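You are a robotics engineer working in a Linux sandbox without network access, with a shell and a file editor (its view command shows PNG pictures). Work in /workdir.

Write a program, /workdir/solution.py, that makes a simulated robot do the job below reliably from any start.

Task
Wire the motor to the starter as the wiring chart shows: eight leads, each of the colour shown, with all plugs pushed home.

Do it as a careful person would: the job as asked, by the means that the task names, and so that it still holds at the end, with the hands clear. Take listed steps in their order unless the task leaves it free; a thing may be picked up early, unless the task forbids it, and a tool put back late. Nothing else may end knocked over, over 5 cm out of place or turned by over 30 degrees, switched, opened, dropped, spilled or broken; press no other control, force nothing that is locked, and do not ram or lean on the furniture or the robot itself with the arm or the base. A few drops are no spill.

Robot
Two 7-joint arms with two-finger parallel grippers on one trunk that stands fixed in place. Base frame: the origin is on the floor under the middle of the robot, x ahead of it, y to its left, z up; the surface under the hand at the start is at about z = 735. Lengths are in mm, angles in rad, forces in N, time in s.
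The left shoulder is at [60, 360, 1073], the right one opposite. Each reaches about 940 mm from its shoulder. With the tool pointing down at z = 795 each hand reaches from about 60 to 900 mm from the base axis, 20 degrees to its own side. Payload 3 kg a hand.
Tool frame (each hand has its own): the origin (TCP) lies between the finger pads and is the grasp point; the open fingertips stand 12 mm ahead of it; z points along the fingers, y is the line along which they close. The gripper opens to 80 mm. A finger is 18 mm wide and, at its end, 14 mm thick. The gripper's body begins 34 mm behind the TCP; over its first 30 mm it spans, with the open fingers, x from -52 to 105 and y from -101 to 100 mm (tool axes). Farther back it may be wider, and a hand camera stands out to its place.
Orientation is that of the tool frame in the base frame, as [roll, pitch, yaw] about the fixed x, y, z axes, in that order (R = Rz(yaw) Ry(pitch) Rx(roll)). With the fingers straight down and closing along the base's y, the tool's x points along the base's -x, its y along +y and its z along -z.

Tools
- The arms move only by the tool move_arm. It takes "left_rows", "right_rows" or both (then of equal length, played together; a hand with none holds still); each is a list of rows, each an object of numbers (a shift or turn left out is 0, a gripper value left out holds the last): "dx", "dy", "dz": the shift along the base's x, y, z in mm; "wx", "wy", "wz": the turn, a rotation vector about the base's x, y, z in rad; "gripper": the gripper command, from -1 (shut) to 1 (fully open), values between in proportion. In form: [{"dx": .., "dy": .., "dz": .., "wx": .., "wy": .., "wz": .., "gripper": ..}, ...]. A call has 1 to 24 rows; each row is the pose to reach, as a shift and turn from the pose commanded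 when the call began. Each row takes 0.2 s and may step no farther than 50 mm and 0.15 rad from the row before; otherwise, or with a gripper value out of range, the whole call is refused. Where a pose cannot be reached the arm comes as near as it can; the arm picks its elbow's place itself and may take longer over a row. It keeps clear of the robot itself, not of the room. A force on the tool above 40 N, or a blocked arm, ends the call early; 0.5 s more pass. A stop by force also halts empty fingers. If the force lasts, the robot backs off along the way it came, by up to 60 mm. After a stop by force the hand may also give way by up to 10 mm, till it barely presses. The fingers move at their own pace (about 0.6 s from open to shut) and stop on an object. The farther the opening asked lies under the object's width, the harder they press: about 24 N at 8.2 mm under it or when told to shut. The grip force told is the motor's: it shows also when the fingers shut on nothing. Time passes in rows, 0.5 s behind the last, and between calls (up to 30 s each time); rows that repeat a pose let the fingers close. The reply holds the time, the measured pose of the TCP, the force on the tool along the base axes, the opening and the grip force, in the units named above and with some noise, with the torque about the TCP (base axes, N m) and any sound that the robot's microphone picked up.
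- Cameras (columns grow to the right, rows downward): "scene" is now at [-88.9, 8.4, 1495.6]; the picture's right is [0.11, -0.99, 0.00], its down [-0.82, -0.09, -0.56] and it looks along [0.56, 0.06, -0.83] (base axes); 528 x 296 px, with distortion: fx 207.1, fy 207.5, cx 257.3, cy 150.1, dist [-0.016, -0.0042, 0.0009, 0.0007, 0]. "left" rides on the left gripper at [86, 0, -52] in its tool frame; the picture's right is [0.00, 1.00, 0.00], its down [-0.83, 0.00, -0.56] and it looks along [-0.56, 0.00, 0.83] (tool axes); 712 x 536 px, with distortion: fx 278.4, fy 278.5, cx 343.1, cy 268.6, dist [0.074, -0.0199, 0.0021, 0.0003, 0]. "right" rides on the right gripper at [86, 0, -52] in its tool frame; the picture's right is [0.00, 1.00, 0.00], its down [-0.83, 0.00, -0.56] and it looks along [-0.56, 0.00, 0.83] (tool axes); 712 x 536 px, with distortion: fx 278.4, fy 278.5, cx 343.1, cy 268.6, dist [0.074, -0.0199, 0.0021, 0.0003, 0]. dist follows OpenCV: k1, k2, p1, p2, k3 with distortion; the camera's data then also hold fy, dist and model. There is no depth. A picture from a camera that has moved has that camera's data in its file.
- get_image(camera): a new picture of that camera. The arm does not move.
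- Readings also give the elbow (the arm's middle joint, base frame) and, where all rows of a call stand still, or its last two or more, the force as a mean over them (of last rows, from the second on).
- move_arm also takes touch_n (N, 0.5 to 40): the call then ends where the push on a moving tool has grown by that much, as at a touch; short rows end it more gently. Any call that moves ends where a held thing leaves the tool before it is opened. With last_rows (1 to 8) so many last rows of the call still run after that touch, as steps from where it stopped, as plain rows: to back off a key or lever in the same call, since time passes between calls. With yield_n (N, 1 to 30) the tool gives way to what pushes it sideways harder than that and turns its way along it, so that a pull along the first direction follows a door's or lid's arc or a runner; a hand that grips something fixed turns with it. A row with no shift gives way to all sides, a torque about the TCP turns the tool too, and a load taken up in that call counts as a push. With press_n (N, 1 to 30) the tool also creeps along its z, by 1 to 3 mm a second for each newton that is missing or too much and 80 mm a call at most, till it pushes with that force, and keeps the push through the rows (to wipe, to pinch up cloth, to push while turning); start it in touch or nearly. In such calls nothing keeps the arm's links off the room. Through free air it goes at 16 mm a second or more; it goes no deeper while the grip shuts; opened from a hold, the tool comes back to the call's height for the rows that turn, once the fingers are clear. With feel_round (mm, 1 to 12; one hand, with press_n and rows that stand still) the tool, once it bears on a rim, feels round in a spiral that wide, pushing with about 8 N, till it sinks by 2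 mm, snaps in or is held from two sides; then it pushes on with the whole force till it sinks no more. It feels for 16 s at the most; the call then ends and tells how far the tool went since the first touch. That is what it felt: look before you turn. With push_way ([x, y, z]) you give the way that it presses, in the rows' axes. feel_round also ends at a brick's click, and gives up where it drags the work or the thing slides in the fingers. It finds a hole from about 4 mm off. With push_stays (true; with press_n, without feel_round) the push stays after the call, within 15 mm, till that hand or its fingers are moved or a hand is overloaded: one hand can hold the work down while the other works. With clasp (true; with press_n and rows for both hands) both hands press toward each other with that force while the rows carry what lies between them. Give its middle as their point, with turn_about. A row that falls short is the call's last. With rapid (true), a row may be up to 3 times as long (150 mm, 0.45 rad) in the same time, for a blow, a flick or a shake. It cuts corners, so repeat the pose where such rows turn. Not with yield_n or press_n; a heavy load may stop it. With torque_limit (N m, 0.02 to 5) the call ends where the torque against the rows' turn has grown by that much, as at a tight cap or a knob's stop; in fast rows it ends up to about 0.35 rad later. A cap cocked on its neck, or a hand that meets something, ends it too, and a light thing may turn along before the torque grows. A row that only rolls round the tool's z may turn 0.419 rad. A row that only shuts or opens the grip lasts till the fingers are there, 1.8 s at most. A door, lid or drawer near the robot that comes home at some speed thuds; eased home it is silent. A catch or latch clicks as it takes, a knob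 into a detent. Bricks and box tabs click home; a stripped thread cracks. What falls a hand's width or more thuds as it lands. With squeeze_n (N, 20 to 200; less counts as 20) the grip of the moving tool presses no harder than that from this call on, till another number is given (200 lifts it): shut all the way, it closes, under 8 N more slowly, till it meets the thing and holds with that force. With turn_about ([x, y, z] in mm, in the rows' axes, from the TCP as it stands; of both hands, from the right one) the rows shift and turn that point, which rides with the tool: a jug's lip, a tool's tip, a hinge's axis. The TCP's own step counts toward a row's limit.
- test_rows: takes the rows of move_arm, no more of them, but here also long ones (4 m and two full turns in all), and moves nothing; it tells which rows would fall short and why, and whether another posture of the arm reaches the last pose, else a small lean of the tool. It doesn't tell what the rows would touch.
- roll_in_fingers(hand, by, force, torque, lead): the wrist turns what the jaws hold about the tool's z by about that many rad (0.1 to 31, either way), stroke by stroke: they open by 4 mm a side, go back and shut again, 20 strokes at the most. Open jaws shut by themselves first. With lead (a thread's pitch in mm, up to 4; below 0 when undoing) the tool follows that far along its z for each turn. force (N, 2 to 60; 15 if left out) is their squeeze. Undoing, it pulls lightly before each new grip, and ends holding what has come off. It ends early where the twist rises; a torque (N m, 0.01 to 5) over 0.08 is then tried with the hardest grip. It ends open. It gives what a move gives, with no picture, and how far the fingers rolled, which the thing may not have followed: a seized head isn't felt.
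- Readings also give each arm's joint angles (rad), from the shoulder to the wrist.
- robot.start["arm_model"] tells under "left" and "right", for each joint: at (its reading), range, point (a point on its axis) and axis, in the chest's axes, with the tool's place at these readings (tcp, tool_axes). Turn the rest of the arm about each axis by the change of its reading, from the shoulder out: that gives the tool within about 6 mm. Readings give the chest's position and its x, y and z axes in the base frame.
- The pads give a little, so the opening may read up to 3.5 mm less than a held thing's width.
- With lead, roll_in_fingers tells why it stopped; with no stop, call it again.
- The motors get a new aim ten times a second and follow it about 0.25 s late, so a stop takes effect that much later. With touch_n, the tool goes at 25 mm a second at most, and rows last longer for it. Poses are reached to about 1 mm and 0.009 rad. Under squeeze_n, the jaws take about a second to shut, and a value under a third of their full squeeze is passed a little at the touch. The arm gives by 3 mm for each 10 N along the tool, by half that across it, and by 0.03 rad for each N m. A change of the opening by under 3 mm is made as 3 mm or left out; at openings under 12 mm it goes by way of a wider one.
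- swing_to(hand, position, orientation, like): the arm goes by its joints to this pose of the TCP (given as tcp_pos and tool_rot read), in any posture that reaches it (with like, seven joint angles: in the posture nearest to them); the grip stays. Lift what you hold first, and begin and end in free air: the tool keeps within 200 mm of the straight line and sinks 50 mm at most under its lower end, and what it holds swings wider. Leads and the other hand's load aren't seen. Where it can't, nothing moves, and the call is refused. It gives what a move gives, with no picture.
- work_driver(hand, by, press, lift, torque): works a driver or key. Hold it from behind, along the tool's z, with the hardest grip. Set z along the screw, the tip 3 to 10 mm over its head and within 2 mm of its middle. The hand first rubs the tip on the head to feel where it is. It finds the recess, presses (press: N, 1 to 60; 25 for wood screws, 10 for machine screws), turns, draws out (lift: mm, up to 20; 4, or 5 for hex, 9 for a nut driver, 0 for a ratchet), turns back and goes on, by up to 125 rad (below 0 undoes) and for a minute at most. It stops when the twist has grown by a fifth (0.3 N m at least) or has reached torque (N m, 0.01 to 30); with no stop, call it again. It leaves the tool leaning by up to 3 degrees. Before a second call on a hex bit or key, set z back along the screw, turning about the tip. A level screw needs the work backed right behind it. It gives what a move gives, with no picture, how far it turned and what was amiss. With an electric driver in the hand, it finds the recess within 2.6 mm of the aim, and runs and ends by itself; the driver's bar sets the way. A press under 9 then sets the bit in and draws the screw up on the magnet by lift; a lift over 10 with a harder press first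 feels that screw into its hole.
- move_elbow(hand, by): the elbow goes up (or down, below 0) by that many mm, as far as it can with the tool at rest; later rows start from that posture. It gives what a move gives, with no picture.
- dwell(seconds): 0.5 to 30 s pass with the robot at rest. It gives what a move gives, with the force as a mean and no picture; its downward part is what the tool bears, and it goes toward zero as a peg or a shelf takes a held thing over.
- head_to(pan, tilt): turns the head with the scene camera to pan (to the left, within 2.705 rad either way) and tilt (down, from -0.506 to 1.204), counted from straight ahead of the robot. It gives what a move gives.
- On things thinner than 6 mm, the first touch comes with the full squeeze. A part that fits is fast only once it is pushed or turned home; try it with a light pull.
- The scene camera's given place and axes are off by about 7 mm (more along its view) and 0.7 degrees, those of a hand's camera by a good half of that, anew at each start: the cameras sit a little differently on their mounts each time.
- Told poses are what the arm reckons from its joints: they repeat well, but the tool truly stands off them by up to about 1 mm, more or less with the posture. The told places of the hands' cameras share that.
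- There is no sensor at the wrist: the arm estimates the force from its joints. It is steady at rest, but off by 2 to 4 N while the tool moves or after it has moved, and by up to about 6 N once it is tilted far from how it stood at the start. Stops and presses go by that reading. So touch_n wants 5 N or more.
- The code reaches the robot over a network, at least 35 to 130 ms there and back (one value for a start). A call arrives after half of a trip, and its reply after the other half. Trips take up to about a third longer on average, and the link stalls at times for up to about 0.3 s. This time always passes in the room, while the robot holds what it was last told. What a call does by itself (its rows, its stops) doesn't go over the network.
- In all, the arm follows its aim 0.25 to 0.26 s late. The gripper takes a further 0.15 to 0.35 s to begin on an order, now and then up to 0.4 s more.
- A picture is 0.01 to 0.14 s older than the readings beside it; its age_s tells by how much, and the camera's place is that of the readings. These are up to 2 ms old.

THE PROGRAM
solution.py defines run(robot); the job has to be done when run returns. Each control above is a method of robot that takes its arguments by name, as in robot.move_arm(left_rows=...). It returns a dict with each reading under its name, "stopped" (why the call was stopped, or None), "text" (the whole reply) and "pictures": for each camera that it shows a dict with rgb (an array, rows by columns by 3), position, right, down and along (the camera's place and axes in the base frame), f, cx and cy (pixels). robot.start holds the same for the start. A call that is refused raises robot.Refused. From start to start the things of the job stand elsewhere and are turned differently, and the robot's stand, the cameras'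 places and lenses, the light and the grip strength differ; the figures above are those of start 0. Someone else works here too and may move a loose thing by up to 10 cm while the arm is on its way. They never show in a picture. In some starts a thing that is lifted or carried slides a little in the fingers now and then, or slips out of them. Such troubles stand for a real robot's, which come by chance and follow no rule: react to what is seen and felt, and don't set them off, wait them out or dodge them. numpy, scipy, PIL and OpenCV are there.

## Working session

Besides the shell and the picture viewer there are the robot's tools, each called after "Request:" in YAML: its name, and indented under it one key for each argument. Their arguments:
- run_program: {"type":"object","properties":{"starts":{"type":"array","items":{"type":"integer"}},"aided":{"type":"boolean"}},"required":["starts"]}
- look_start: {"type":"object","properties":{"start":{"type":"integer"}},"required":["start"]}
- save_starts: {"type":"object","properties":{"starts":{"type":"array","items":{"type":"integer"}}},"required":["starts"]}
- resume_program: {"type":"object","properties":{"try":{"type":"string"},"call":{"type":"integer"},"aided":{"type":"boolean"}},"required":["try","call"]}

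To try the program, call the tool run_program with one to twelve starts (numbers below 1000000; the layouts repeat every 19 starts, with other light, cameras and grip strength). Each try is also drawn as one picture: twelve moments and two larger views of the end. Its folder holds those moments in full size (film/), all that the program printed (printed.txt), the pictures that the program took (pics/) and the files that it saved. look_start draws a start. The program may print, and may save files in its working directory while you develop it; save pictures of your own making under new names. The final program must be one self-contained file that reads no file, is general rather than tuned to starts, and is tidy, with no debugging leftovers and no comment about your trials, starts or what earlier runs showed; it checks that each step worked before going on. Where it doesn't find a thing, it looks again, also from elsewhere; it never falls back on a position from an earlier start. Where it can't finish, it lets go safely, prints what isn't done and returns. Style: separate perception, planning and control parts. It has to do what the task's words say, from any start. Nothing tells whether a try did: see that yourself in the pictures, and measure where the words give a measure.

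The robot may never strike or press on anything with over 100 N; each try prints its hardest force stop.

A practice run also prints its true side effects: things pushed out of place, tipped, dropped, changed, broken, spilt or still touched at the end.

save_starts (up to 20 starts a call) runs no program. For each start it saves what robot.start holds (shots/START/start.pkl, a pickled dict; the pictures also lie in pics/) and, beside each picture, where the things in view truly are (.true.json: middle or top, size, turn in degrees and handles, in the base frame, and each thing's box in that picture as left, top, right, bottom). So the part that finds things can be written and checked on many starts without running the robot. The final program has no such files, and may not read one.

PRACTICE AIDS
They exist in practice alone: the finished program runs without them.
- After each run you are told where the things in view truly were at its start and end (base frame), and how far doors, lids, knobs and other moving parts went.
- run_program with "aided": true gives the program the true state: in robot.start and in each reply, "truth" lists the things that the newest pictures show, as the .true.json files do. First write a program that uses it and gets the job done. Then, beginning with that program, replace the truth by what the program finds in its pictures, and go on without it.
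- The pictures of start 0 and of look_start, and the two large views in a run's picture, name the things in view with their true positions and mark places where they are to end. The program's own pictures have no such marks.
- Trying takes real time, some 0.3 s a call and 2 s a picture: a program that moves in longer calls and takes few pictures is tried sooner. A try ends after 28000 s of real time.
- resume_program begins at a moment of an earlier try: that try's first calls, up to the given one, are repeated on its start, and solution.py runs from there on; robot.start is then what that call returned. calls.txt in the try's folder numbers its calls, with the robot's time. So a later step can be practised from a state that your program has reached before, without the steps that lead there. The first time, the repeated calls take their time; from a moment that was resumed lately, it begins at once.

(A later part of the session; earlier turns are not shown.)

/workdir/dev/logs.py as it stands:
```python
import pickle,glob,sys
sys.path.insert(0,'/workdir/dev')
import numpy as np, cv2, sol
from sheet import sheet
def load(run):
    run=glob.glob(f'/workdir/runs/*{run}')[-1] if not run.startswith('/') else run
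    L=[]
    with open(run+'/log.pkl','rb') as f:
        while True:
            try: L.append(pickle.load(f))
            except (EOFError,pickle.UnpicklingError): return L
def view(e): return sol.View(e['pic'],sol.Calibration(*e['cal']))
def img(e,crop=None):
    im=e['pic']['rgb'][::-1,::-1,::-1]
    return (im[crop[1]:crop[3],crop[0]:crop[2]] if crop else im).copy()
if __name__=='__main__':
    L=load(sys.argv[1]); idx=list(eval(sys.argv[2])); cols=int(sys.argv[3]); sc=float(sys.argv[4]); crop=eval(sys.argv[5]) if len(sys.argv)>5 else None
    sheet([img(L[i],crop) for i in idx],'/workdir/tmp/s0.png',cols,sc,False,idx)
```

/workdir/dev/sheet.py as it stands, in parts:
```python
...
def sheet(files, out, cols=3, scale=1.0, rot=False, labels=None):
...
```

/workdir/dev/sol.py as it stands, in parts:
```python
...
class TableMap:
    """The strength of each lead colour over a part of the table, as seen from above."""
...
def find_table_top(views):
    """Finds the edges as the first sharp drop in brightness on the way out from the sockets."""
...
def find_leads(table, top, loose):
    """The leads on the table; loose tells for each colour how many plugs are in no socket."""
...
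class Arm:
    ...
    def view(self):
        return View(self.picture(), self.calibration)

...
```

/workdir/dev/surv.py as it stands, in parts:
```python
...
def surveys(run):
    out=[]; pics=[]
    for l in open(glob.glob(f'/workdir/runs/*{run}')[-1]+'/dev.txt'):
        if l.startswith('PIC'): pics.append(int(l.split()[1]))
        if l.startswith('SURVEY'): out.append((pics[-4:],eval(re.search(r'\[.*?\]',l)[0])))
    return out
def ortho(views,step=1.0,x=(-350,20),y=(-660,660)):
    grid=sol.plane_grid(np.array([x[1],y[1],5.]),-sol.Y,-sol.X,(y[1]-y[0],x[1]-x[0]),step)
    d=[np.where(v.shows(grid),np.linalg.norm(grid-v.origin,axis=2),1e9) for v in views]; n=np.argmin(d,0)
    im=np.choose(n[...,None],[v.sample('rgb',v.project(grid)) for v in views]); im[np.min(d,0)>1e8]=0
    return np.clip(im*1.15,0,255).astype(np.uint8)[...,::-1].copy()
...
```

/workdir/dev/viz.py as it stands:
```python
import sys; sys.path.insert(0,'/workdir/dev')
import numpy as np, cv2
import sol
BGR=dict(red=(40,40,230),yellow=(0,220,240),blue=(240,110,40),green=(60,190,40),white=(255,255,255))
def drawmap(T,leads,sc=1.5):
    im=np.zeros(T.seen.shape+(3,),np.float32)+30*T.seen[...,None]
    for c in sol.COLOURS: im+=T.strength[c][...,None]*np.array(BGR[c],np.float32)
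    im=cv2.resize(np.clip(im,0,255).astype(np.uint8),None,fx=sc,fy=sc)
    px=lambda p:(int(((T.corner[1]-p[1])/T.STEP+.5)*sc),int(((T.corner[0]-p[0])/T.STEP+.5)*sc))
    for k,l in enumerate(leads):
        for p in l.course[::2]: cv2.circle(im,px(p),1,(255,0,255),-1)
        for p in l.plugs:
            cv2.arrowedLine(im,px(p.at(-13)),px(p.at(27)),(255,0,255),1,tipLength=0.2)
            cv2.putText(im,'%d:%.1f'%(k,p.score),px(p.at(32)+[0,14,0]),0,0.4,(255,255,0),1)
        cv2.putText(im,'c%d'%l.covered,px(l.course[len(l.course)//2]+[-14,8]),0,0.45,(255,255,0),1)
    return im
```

Request:
run_program:
  starts: [0,1,3,7,10,12]
  aided: true

```text
start 0: the program ran to its end; ended at 960 s after 654 calls; force stops 0; side effects: none; picture: runs/013_start0/film.png
truly, at the start (base frame, mm): red patch lead middle [355.0, 338.0, 739.0]; red plug middle [467.0, 382.0, 741.0], turned 94.0 degrees; red plug middle [471.0, 310.0, 741.0], turned 94.0 degrees; yellow patch lead middle [289.0, -204.0, 733.0]; yellow plug middle [395.0, -148.0, 741.0], turned 100.0 degrees; yellow plug middle [407.0, -219.0, 741.0], turned 100.0 degrees; blue patch lead middle [392.0, 290.0, 738.0]; blue plug middle [498.0, 344.0, 741.0], turned 99.0 degrees; blue plug middle [510.0, 273.0, 741.0], turned 99.0 degrees; yellow patch lead middle [374.0, 180.0, 738.0]; yellow plug middle [484.0, 227.0, 741.0], turned 96.0 degrees; yellow plug middle [491.0, 156.0, 741.0], turned 96.0 degrees; blue patch lead middle [323.0, -6.0, 737.0]; blue plug middle [410.0, 78.0, 741.0], turned 116.0 degrees; blue plug middle [440.0, 12.0, 741.0], turned 116.0 degrees; red patch lead middle [401.0, -122.0, 738.0]
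truly, at the end (base frame, mm): red patch lead middle [470.0, 244.0, 751.0]; red plug middle [559.0, 370.0, 769.0], turned 92.0 degrees; red plug middle [566.0, 119.0, 769.0], turned 88.0 degrees; yellow patch lead middle [479.0, 139.0, 752.0]; yellow plug middle [562.0, 280.0, 769.0], turned 91.0 degrees; yellow plug middle [563.0, -1.0, 769.0], turned 88.0 degrees; blue patch lead middle [471.0, 184.0, 749.0]; blue plug middle [561.0, 310.0, 769.0], turned 92.0 degrees; blue plug middle [564.0, 59.0, 769.0], turned 88.0 degrees; yellow patch lead middle [470.0, 215.0, 751.0]; yellow plug middle [560.0, 340.0, 769.0], turned 92.0 degrees; yellow plug middle [565.0, 89.0, 769.0], turned 88.0 degrees; blue patch lead middle [478.0, 109.0, 756.0]; blue plug middle [563.0, 250.0, 769.0], turned 92.0 degrees; blue plug middle [562.0, -31.0, 769.0], turned 88.0 degrees; red patch lead middle [460.0, 123.0, 751.0]
16 plugs are in

start 1: the program ran to its end; ended at 541 s after 362 calls; force stops 0; side effects: none; picture: runs/013_start1/film.png
truly, at the start (base frame, mm): red patch lead middle [443.0, 394.0, 738.0]; red plug middle [573.0, 386.0, 741.0], turned 72.0 degrees; red plug middle [508.0, 291.0, 741.0], turned 52.0 degrees; yellow patch lead middle [406.0, -271.0, 736.0]; yellow plug middle [524.0, -249.0, 741.0], turned 83.0 degrees; yellow plug middle [515.0, -320.0, 741.0], turned 83.0 degrees; blue patch lead middle [514.0, 311.0, 738.0]; blue plug middle [628.0, 347.0, 741.0], turned 90.0 degrees; blue plug middle [627.0, 275.0, 741.0], turned 90.0 degrees; yellow patch lead middle [461.0, 200.0, 738.0]; yellow plug middle [576.0, 233.0, 741.0], turned 88.0 degrees; yellow plug middle [574.0, 161.0, 741.0], turned 88.0 degrees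; blue patch lead middle [429.0, -80.0, 738.0]; blue plug middle [500.0, 15.0, 741.0], turned 124.0 degrees; blue plug middle [543.0, -44.0, 741.0], turned 127.0 degrees; red patch lead middle [449.0, -91.0, 739.0]
truly, at the end (base frame, mm): red patch lead middle [611.0, 142.0, 766.0]; red plug middle [663.0, 220.0, 769.0], turned 92.0 degrees; red plug middle [660.0, 29.0, 769.0], turned 89.0 degrees; yellow patch lead middle [406.0, -271.0, 736.0]; yellow plug middle [524.0, -249.0, 741.0], turned 84.0 degrees; yellow plug middle [515.0, -320.0, 741.0], turned 83.0 degrees; blue patch lead middle [514.0, 311.0, 738.0]; blue plug middle [628.0, 347.0, 741.0], turned 90.0 degrees; blue plug middle [627.0, 275.0, 741.0], turned 90.0 degrees; yellow patch lead middle [470.0, 671.0, 738.0]; yellow plug middle [590.0, 703.0, 742.0], turned 86.0 degrees; yellow plug middle [576.0, 624.0, 741.0], turned 89.0 degrees; blue patch lead middle [478.0, -234.0, 739.0]; blue plug middle [593.0, -187.0, 742.0], turned 96.0 degrees; blue plug middle [586.0, -308.0, 741.0], turned 70.0 degrees; red patch lead middle [480.0, 646.0, 739.0]
6 plugs are in

start 3: the program ran to its end; ended at 929 s after 701 calls; force stops 0; side effects: none; picture: runs/013_start3/film.png
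truly, at the start (base frame, mm): red patch lead middle [340.0, 338.0, 738.0]; red plug middle [453.0, 374.0, 741.0], turned 90.0 degrees; red plug middle [454.0, 302.0, 741.0], turned 90.0 degrees; yellow patch lead middle [319.0, -261.0, 738.0]; yellow plug middle [437.0, -246.0, 741.0], turned 80.0 degrees; yellow plug middle [424.0, -317.0, 741.0], turned 80.0 degrees; blue patch lead middle [342.0, 233.0, 738.0]; blue plug middle [461.0, 242.0, 741.0], turned 77.0 degrees; blue plug middle [444.0, 172.0, 741.0], turned 77.0 degrees; yellow patch lead middle [350.0, 82.0, 738.0]; yellow plug middle [460.0, 128.0, 741.0], turned 95.0 degrees; yellow plug middle [467.0, 57.0, 741.0], turned 95.0 degrees; blue patch lead middle [327.0, -131.0, 738.0]; blue plug middle [439.0, -91.0, 741.0], turned 92.0 degrees; blue plug middle [443.0, -163.0, 741.0], turned 92.0 degrees; red patch lead middle [327.0, -147.0, 738.0]
truly, at the end (base frame, mm): red patch lead middle [421.0, 146.0, 750.0]; red plug middle [509.0, 270.0, 769.0], turned 92.0 degrees; red plug middle [517.0, 20.0, 769.0], turned 88.0 degrees; yellow patch lead middle [427.0, 41.0, 757.0]; yellow plug middle [512.0, 180.0, 769.0], turned 92.0 degrees; yellow plug middle [513.0, -100.0, 769.0], turned 88.0 degrees; blue patch lead middle [420.0, 85.0, 751.0]; blue plug middle [511.0, 210.0, 769.0], turned 92.0 degrees; blue plug middle [515.0, -40.0, 769.0], turned 88.0 degrees; yellow patch lead middle [421.0, 116.0, 749.0]; yellow plug middle [510.0, 240.0, 769.0], turned 92.0 degrees; yellow plug middle [516.0, -10.0, 769.0], turned 88.0 degrees; blue patch lead middle [429.0, 11.0, 751.0]; blue plug middle [513.0, 150.0, 769.0], turned 92.0 degrees; blue plug middle [512.0, -130.0, 769.0], turned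 88.0 degrees; red patch lead middle [407.0, 27.0, 749.0]
the white plug is no longer where it was
something is in the fingers' way
the yellow plug is no longer where it was
the white plug is no longer where it was
the white plug is no longer where it was
15 plugs are in

start 7: the program ran to its end; ended at 717 s after 522 calls; force stops 0; side effects: none; picture: runs/013_start7/film.png
truly, at the start (base frame, mm): red patch lead middle [455.0, 181.0, 738.0]; red plug middle [564.0, 234.0, 741.0], turned 99.0 degrees; red plug middle [572.0, 162.0, 741.0], turned 98.0 degrees; yellow patch lead middle [388.0, -454.0, 737.0]; yellow plug middle [499.0, -409.0, 741.0], turned 94.0 degrees; yellow plug middle [504.0, -481.0, 741.0], turned 94.0 degrees; blue patch lead middle [453.0, 165.0, 738.0]; blue plug middle [579.0, 199.0, 741.0], turned 89.0 degrees; blue plug middle [554.0, 127.0, 741.0], turned 97.0 degrees; yellow patch lead middle [365.0, 130.0, 739.0]; yellow plug middle [483.0, 162.0, 741.0], turned 95.0 degrees; yellow plug middle [474.0, 84.0, 741.0], turned 84.0 degrees; blue patch lead middle [366.0, -211.0, 736.0]; blue plug middle [469.0, -151.0, 741.0], turned 103.0 degrees; blue plug middle [485.0, -220.0, 741.0], turned 103.0 degrees; red patch lead middle [463.0, -295.0, 738.0]
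truly, at the end (base frame, mm): red patch lead middle [510.0, -24.0, 748.0]; red plug middle [613.0, 70.0, 769.0], turned 92.0 degrees; red plug middle [612.0, -120.0, 769.0], turned 88.0 degrees; yellow patch lead middle [519.0, 64.0, 753.0]; yellow plug middle [610.0, 190.0, 769.0], turned 91.0 degrees; yellow plug middle [614.0, -60.0, 769.0], turned 89.0 degrees; blue patch lead middle [527.0, -40.0, 753.0]; blue plug middle [612.0, 100.0, 769.0], turned 92.0 degrees; blue plug middle [611.0, -180.0, 769.0], turned 88.0 degrees; yellow patch lead middle [527.0, -10.0, 754.0]; yellow plug middle [612.0, 130.0, 769.0], turned 92.0 degrees; yellow plug middle [612.0, -150.0, 769.0], turned 88.0 degrees; blue patch lead middle [519.0, 34.0, 752.0]; blue plug middle [611.0, 160.0, 769.0], turned 91.0 degrees; blue plug middle [613.0, -90.0, 769.0], turned 88.0 degrees; red patch lead middle [463.0, -295.0, 738.0]
12 plugs are in

start 10: the program ran to its end; ended at 231 s after 153 calls; force stops 0; side effects: none; picture: runs/013_start10/film.png
truly, at the start (base frame, mm): red patch lead middle [356.0, 400.0, 738.0]; red plug middle [482.0, 393.0, 741.0], turned 71.0 degrees; red plug middle [433.0, 305.0, 741.0], turned 58.0 degrees; yellow patch lead middle [334.0, -214.0, 737.0]; yellow plug middle [453.0, -224.0, 741.0], turned 68.0 degrees; yellow plug middle [425.0, -290.0, 741.0], turned 68.0 degrees; blue patch lead middle [413.0, 310.0, 738.0]; blue plug middle [527.0, 347.0, 741.0], turned 91.0 degrees; blue plug middle [527.0, 275.0, 741.0], turned 90.0 degrees; yellow patch lead middle [382.0, 195.0, 738.0]; yellow plug middle [494.0, 237.0, 741.0], turned 93.0 degrees; yellow plug middle [498.0, 165.0, 741.0], turned 93.0 degrees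; blue patch lead middle [346.0, -68.0, 738.0]; blue plug middle [435.0, 14.0, 741.0], turned 115.0 degrees; blue plug middle [463.0, -52.0, 741.0], turned 117.0 degrees; red patch lead middle [397.0, -115.0, 738.0]
truly, at the end (base frame, mm): red patch lead middle [362.0, 469.0, 738.0]; red plug middle [460.0, 516.0, 741.0], turned 89.0 degrees; red plug middle [489.0, 444.0, 742.0], turned 91.0 degrees; yellow patch lead middle [334.0, -214.0, 737.0]; yellow plug middle [449.0, -232.0, 741.0], turned 59.0 degrees; yellow plug middle [425.0, -290.0, 741.0], turned 68.0 degrees; blue patch lead middle [413.0, 310.0, 738.0]; blue plug middle [527.0, 347.0, 741.0], turned 91.0 degrees; blue plug middle [527.0, 275.0, 741.0], turned 90.0 degrees; yellow patch lead middle [399.0, -373.0, 738.0]; yellow plug middle [529.0, -349.0, 741.0], turned 86.0 degrees; yellow plug middle [492.0, -426.0, 742.0], turned 89.0 degrees; blue patch lead middle [372.0, 672.0, 739.0]; blue plug middle [491.0, 705.0, 742.0], turned 90.0 degrees; blue plug middle [474.0, 597.0, 741.0], turned 72.0 degrees; red patch lead middle [372.0, -257.0, 741.0]
0 plugs are in

start 12: the program ran to its end; ended at 215 s after 145 calls; force stops 0; side effects: none; picture: runs/013_start12/film.png
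truly, at the start (base frame, mm): red patch lead middle [561.0, 376.0, 738.0]; red plug middle [678.0, 408.0, 741.0], turned 88.0 degrees; red plug middle [671.0, 335.0, 741.0], turned 91.0 degrees; yellow patch lead middle [487.0, -355.0, 737.0]; yellow plug middle [569.0, -268.0, 741.0], turned 120.0 degrees; yellow plug middle [604.0, -330.0, 741.0], turned 120.0 degrees; blue patch lead middle [547.0, 247.0, 738.0]; blue plug middle [659.0, 287.0, 741.0], turned 92.0 degrees; blue plug middle [662.0, 214.0, 741.0], turned 92.0 degrees; yellow patch lead middle [451.0, 195.0, 735.0]; yellow plug middle [558.0, 248.0, 741.0], turned 99.0 degrees; yellow plug middle [569.0, 178.0, 741.0], turned 99.0 degrees; blue patch lead middle [476.0, -48.0, 737.0]; blue plug middle [594.0, -32.0, 741.0], turned 80.0 degrees; blue plug middle [582.0, -102.0, 741.0], turned 80.0 degrees; red patch lead middle [533.0, -190.0, 738.0]
truly, at the end (base frame, mm): red patch lead middle [561.0, 376.0, 738.0]; red plug middle [678.0, 408.0, 741.0], turned 88.0 degrees; red plug middle [671.0, 335.0, 741.0], turned 91.0 degrees; yellow patch lead middle [487.0, -355.0, 737.0]; yellow plug middle [569.0, -268.0, 741.0], turned 120.0 degrees; yellow plug middle [604.0, -330.0, 741.0], turned 120.0 degrees; blue patch lead middle [547.0, 247.0, 738.0]; blue plug middle [659.0, 287.0, 741.0], turned 92.0 degrees; blue plug middle [662.0, 214.0, 741.0], turned 92.0 degrees; yellow patch lead middle [451.0, 195.0, 735.0]; yellow plug middle [558.0, 248.0, 741.0], turned 99.0 degrees; yellow plug middle [569.0, 178.0, 741.0], turned 99.0 degrees; blue patch lead middle [514.0, -225.0, 740.0]; blue plug middle [641.0, -205.0, 742.0], turned 88.0 degrees; blue plug middle [609.0, -261.0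, 743.0], turned 98.0 degrees; red patch lead middle [552.0, -428.0, 739.0]
1 plugs are in
```

```bash
cd /workdir; grep -e '^ring' -e '^probe' -e '^push' -e '^out' -e '^feel' runs/013_start0/dev.txt | cut -c1-150 | paste -sd' ' | sed 's/ring/\nring/g' | cut -c1-330; for s in 1 3 7 10 12; do echo == $s; grep -e SURVEY -e STEP -e MISHAP runs/013_start$s/dev.txt | tail -3 | cut -c1-260; done
```

```text
ring 10 [ 0.  -0.2 -0.4] probe 4.61 [2.8, 1.3, 0.3] [9.6 0.3 0.3] push 15.01 [-19.2, 5.6, 3.0] heard: snap out -0.05 
ring 2 [ 0.  -0.1 -0.1] probe 4.03 [-4.6, -1.7, 0.7] [ 9.   0.2 -0.1] push 16.92 [-22.3, -1.9, 3.4] heard: snap out 0.14 
ring 8 [0.  0.  0.5] probe 0.76 [1.8, 1.1, -0.3] [ 5.8 -0.9 -0.1] 
ring 8 [ 0.  -0.2  0.7] probe 1.64 [0.0, 1.5, -1.4] [ 6.7 -0.7 -0.8] feel 10.65 [15.7  0.5 -1.5] ['time_s: 345.3', 'left_tcp_pos: [551.7, 118.5, 776.5]'] push 17.89 [-16.0, 3.4, 5.2] heard: snap out -3.69 
ring 0 [ 0.  -0.2 -0. ] probe 3.88 [-5.1, -1.3, -0.1] [8.9 0.1 0.9] push 16.91 [-22.4, -1.9, 2.2] heard: snap out -0.15 
ring 1 [ 0.  -0.1 -0.2] probe 3.98 [-4.6, -0.5, 0.3] [ 9.   0.  -0.2] push 16.19 [-23.5, -2.7, 0.7] heard: snap out -0.44 
ring 9 None 
ring 9 None probe 4.53 [-3.2, 3.8, 0.5] [9.6 1.1 0.2] push 18.18 [-20.0, 4.2, 7.4] heard: snap out -4.86 
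ring 12 [0.  0.5 1.9] probe 4.68 [-1.8, 2.3, -1.6] [ 9.7  0.5 -1.7] push 15.72 [-21.7, 6.0, 3.2] heard: snap out -2.31 
ring 3 [ 0.  -0.1 -0.3] probe 3.97 [-5.2, -0.5, 0.4] [ 8.9 -0.  -0.8] push 17.18 [-22.6, -2.9, 3.4] heard: snap out -0.26 
ring 5 [ 0.  -0.3  0.5] probe 4.23 [-2.0, 0.1, -2.4] [ 9.3 -0.  -1.1] push 17.15 [-19.7, -0.4, 2.7] heard: snap out -1.31 
ring 11 [0.  0.1 2.7] probe 2.35 [-1.3, 0.7, 0.6] [ 7.3  0.1 -0.3] 
ring 11 [0.  0.3 2.8] probe 2.42 [-0.8, 0.4, 0.1] [ 7.4 -0.4 -0.5] feel 11.41 [16.5  0.6 -2.6] ['time_s: 655.8', 'left_tcp_pos: [553.5, 29.2, 778.5]'] push 17.13 [-20.0, 5.0, 5.9] heard: snap out -3.40 
ring 6 [ 0.  -0.5  1.7] probe 1.66 [2.4, 0.6, 0.4] [6.6 0.8 0.6] 
ring 6 [ 0.  -0.5  2. ] probe 1.92 [0.3, 0.7, 0.6] [ 6.9 -0.9 -0.4] feel 10.64 [15.8 -0.  -2.1] ['time_s: 713.7', 'left_tcp_pos: [552.1, 191.7, 777.7]'] push 17.36 [-16.4, -1.6, 4.1] heard: snap out -3.86 
ring 14 [0.  1.  0.8] probe 3.93 [-6.2, -0.4, -1.7] [ 8.9 -0.2 -0.7] push 14.75 [-25.1, -4.4, 3.6] heard: snap out -0.77 
ring 7 None 
ring 7 None probe 5.54 [-1.3, -1.1, -1.1] [10.5 -0.3 -0.3] push 15.99 [-16.3, -7.1, 2.7]  out -1.14 
ring 15 [ 0.   1.  -0.4] probe -1.80 [-0.2, 1.5, 0.2] [3.2 0.5 0.1] 
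ring 15 [ 0.   1.1 -0.2] probe -1.65 [-1.9, 0.7, 0.4] [ 3.4 -0.4 -0.4] feel 7.59 [12.6  2.6  6.6] ['time_s: 856.9', 'left_tcp_pos: [380.2, 500.6, 1060.0]'] push 14.21 [-24.3, -0.3, -1.0]  out 8.92 
ring 13 [ 0.  -0.6  2.4] probe 3.30 [-3.6, 1.6, -3.6] [ 8.3  1.  -0.9] push 17.05 [-18.4, -3.6, 0.3] heard: snap out -3.13 
ring 4 None 
ring 4 None probe 5.09 [-2.2, -2.0, 0.0] [10.1 -1.  -0.4] push 17.02 [-20.2, -1.2, 3.9] heard: snap out -3.18
== 1
STEP 1 green [-202.5  -19.5    6. ] y75 p0.0 s1.17 -> 6 [] cost 0.00
SURVEY [5, 6, 7, 11, 14, 15] [('red', 2, 0.0), ('yellow', 2, 4.0), ('yellow', 2, 3.0), ('blue', 2, 0.0), ('blue', 2, 0.0)]
SURVEY [5, 6, 7, 11, 14, 15] [('red', 2, 0.0), ('yellow', 2, 3.0), ('yellow', 2, 4.0), ('blue', 2, 0.0), ('blue', 2, 0.0)]
== 3
SURVEY [0, 1, 2, 3, 4, 5, 6, 8, 9, 10, 11, 12, 13, 14, 15] [('white', 1, 0.0)]
STEP 1 white [-202.5  -36.     6. ] y82 p0.0 s1.23 -> 7 [] cost 3.00
MISHAP the white plug is no longer where it was
== 7
STEP 1 yellow [-187.5  172.5    6. ] y82 p0.0 s1.15 -> 1 [] cost 0.00
SURVEY [1, 2, 3, 4, 5, 6, 9, 10, 11, 12, 13, 14] [('red', 2, 0.0), ('white', 2, 0.0)]
SURVEY [1, 2, 3, 4, 5, 6, 9, 10, 11, 12, 13, 14] [('red', 2, 0.0), ('white', 2, 0.0)]
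== 10
STEP -1 red [ -69.  -229.5    6. ] y-15 p0.0 s1.06 -> None [array([ -85., -365.,   40.])] cost 5.21
SURVEY [] [('red', 2, 0.0), ('red', 2, 0.0), ('yellow', 2, 6.0), ('yellow', 2, 0.0), ('blue', 2, 0.0), ('blue', 2, 0.0), ('green', 2, 5.0), ('white', 2, 0.0)]
SURVEY [] [('red', 2, 0.0), ('red', 2, 0.0), ('yellow', 2, 12.0), ('yellow', 2, 0.0), ('blue', 2, 0.0), ('blue', 2, 0.0), ('green', 2, 5.0), ('white', 2, 0.0)]
== 12
STEP -1 white [-55.5  -3.    6. ] y-7 p0.0 s0.72 -> 15 [array([ -80., -232.,  140.])] cost 2.22
SURVEY [15] [('red', 2, 0.0), ('red', 2, 0.0), ('yellow', 2, 23.0), ('yellow', 2, 4.0), ('blue', 2, 0.0), ('blue', 2, 0.0), ('green', 2, 9.0), ('white', 1, 0.0)]
SURVEY [15] [('red', 2, 0.0), ('red', 2, 0.0), ('yellow', 2, 3.0), ('yellow', 2, 19.0), ('blue', 2, 0.0), ('blue', 2, 0.0), ('green', 2, 9.0), ('white', 1, 0.0)]
```

View /workdir/runs/013_start0/film.png

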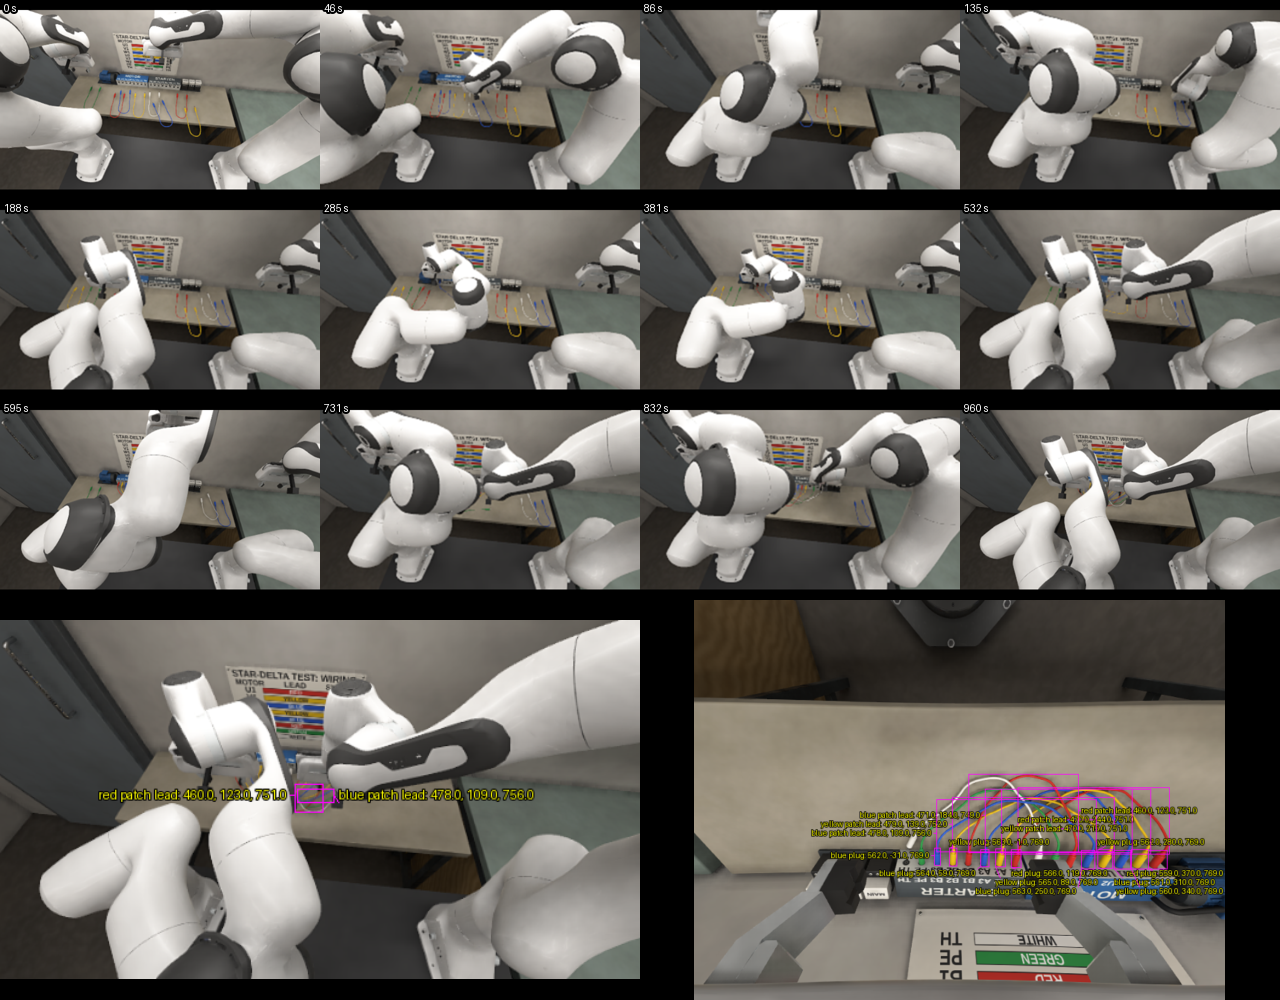

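```bash
cd /workdir && grep -n -B14 -A16 "^feel 7.59" runs/013_start0/dev.txt | grep -v move | cut -c1-200;  grep -e ^close -e ^shut -e ^held runs/013_start0/dev.txt | grep -A1 white | cut -c1-200; grep -h SPY runs/013*/dev.txt | cut -c1-150 | head -12
```

```text
760-probe -1.80 [-0.2, 1.5, 0.2] [3.2 0.5 0.1]
761-PIC 162 right t 835.70
764-PIC 163 right t 838.50
765-held white [ -0.4   0.4 -10.4] y1 p-20.9 s0.83 | firm white [ -1.6   0.5 -10.9] y1 p-20.2 s0.61 | slid white [-4.4  1.5 -9.2] y1 p-35.2 s0.77
766-ring 15 [ 0.   1.1 -0.2]
769-standoff err [0.2 0.4 0.2]
771-probe -1.65 [-1.9, 0.7, 0.4] [ 3.4 -0.4 -0.4]
772-PIC 164 right t 842.60
774:feel 7.59 [12.6  2.6  6.6] ['time_s: 856.9', 'left_tcp_pos: [380.2, 500.6, 1060.0]']
776-push 14.21 [-24.3, -0.3, -1.0] 
781-PIC 165 right t 865.10
782-seated 15 white [ -23.1 -232.1   34. ] y-0 p0.1 s0.33
783-out 8.92
785-PIC 166 left t 867.60
786-PIC 167 right t 867.60
788-PIC 168 left t 870.60
789-PIC 169 right t 870.60
790-SURVEY [0, 1, 2, 3, 5, 6, 7, 8, 9, 10, 11, 12, 14, 15] [('blue', 2, 0.0)]
close white [-67.5 -22.1   6. ] y5 p-0.0 s0.99 crowd 0.00
shut 10.70 23.50 off [ 0.1 -0.6 -0.5]
--
close white [ -81.1 -411.7    6.5] y-2 p-4.4 s0.99 crowd 0.00
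shut 11.00 24.00 off [0.6 0.5 0.6]
held white [ 2.3  0.  -8.1] y0 p-4.8 s0.99 | firm white [ 2.9  1.  -7.9] y0 p-5.3 s0.84 | slid white [ 2.6  1.  -7.8] y0 p-5.8 s0.84
held white [ 2.3  0.  -8.1] y0 p-4.8 s0.99 | firm white [ 2.7  0.8 -8. ] y1 p-4.6 s0.83 | slid white [  5.1   0.9 -10. ] y1 p-1.6 s0.88
close white [-188.8 -202.3    6. ] y-87 p0.0 s0.96 crowd 0.00
shut 10.70 23.50 off [-0.  -0.3  0.4]
held white [ 2.7  0.  -7.9] y0 p-0.1 s0.96 | firm white [ 3.3  1.  -8.7] y0 p-0.9 s0.74 | slid white [ -0.4   0.4 -10.4] y1 p-20.9 s0.83
held white [ -0.4   0.4 -10.4] y1 p-20.9 s0.83 | firm white [ -1.6   0.5 -10.9] y1 p-20.2 s0.61 | slid white [-4.4  1.5 -9.2] y1 p-35.2 s0.77
close blue [ -81.1 -566.3    6.4] y4 p-3.5 s0.74 crowd 0.00
SPY hang [-30.1 494.3 449.8] [(array([-25., 494., 441.]), 0.0, 90), (array([-93., 423.,  84.]), -168.0, 14)]
SPY hang [ -29.4 -495.2  449.8] [(array([-102., -443.,   81.]), -198.0, 10), (array([ -24., -495.,  442.]), 0.0, 90)]
SPY hang [ -30.2 -486.9  449.8] []
SPY hang [-29.8 366.9 449.3] [(array([-117.,  312.,   80.]), -185.0, 9), (array([-24., 366., 441.]), 0.0, 90)]
SPY hang [-140.3  132.1  449.3] [(array([-158.,  173.,   79.]), -194.0, 15), (array([-136.,  133.,  442.]), 0.0, 90)]
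SPY hang [-139.2  192.7  449.7] [(array([-244.,  146.,   83.]), -172.0, 8), (array([-135.,  193.,  442.]), -1.0, 87), (array([-13., 171.,  33.]), 0.0,
SPY hang [-139.4  -13.8  449.7] [(array([-13., 231.,  33.]), 0.0, 90), (array([ -8., -22.,  33.]), -1.0, 90), (array([-13., 171.,  33.]), 0.0, 90), (a
SPY hang [-140.4   72.6  449.2] [(array([-13., 231.,  33.]), 0.0, 90), (array([ -7., -21.,  33.]), -2.0, 90), (array([-201.,   72.,   75.]), -192.0, 3
SPY hang [-139.8 -133.4  450.4] [(array([-13., 231.,  33.]), 0.0, 90), (array([ -6., -21.,  33.]), -2.0, 90), (array([-12., 141.,  33.]), 0.0, 90), (a
SPY hang [-139.9 -162.6  450.6] [(array([-13., 230.,  33.]), 1.0, 90), (array([ -6., -21.,  33.]), -2.0, 90), (array([-12., 140.,  33.]), 1.0, 90), (a
SPY hang [-139.2 -193.1  449.7] [(array([-13., 230.,  33.]), 2.0, 90), (array([ -6., -21.,  33.]), -2.0, 90), (array([-11., 140.,  33.]), 2.0, 90), (a
SPY hang [-140.4   43.   449.6] [(array([-13., 229.,  33.]), 2.0, 90), (array([ -6., -22.,  33.]), -2.0, 90), (array([-10., 139.,  33.]), 2.0, 90), (a
```

```bash
cd /workdir && cat > dev/last.py <<'E'
from surv import *
ims=[];lab=[]
for a in sys.argv[2:]:
    run,_,i=a.partition(':'); L=load(run); S=surveys(run); pics,pl=S[int(i or -1)]
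    views=[view(L[k]) for k in pics]; sc=float(sys.argv[1])
    W=(("red", 0, 8), ("yellow", 1, 9), ("blue", 2, 10), ("yellow", 3, 12), ("blue", 4, 13), ("red", 5, 11), ("green", 6, 14), ("white", 7, 15))
    loose={c:sum((m not in pl)+(s not in pl) for k,m,s in W if k==c) for c in sol.COLOURS}
    T=sol.TableMap(views,(-400,0),(-660,660)); leads=sol.find_leads(T,sol.find_table_top(views),loose)
    ims+=[ortho(views,1/sc),drawmap(T,leads,1.5*sc)[:int(370*sc)]]; lab+=[a,'']
sheet(ims,'/workdir/tmp/s0.png',2,1,False,lab)
E
python3 dev/last.py 0.72 013_start1 013_start3 013_start7 013_start10 013_start12
```

```text
(no output)
```

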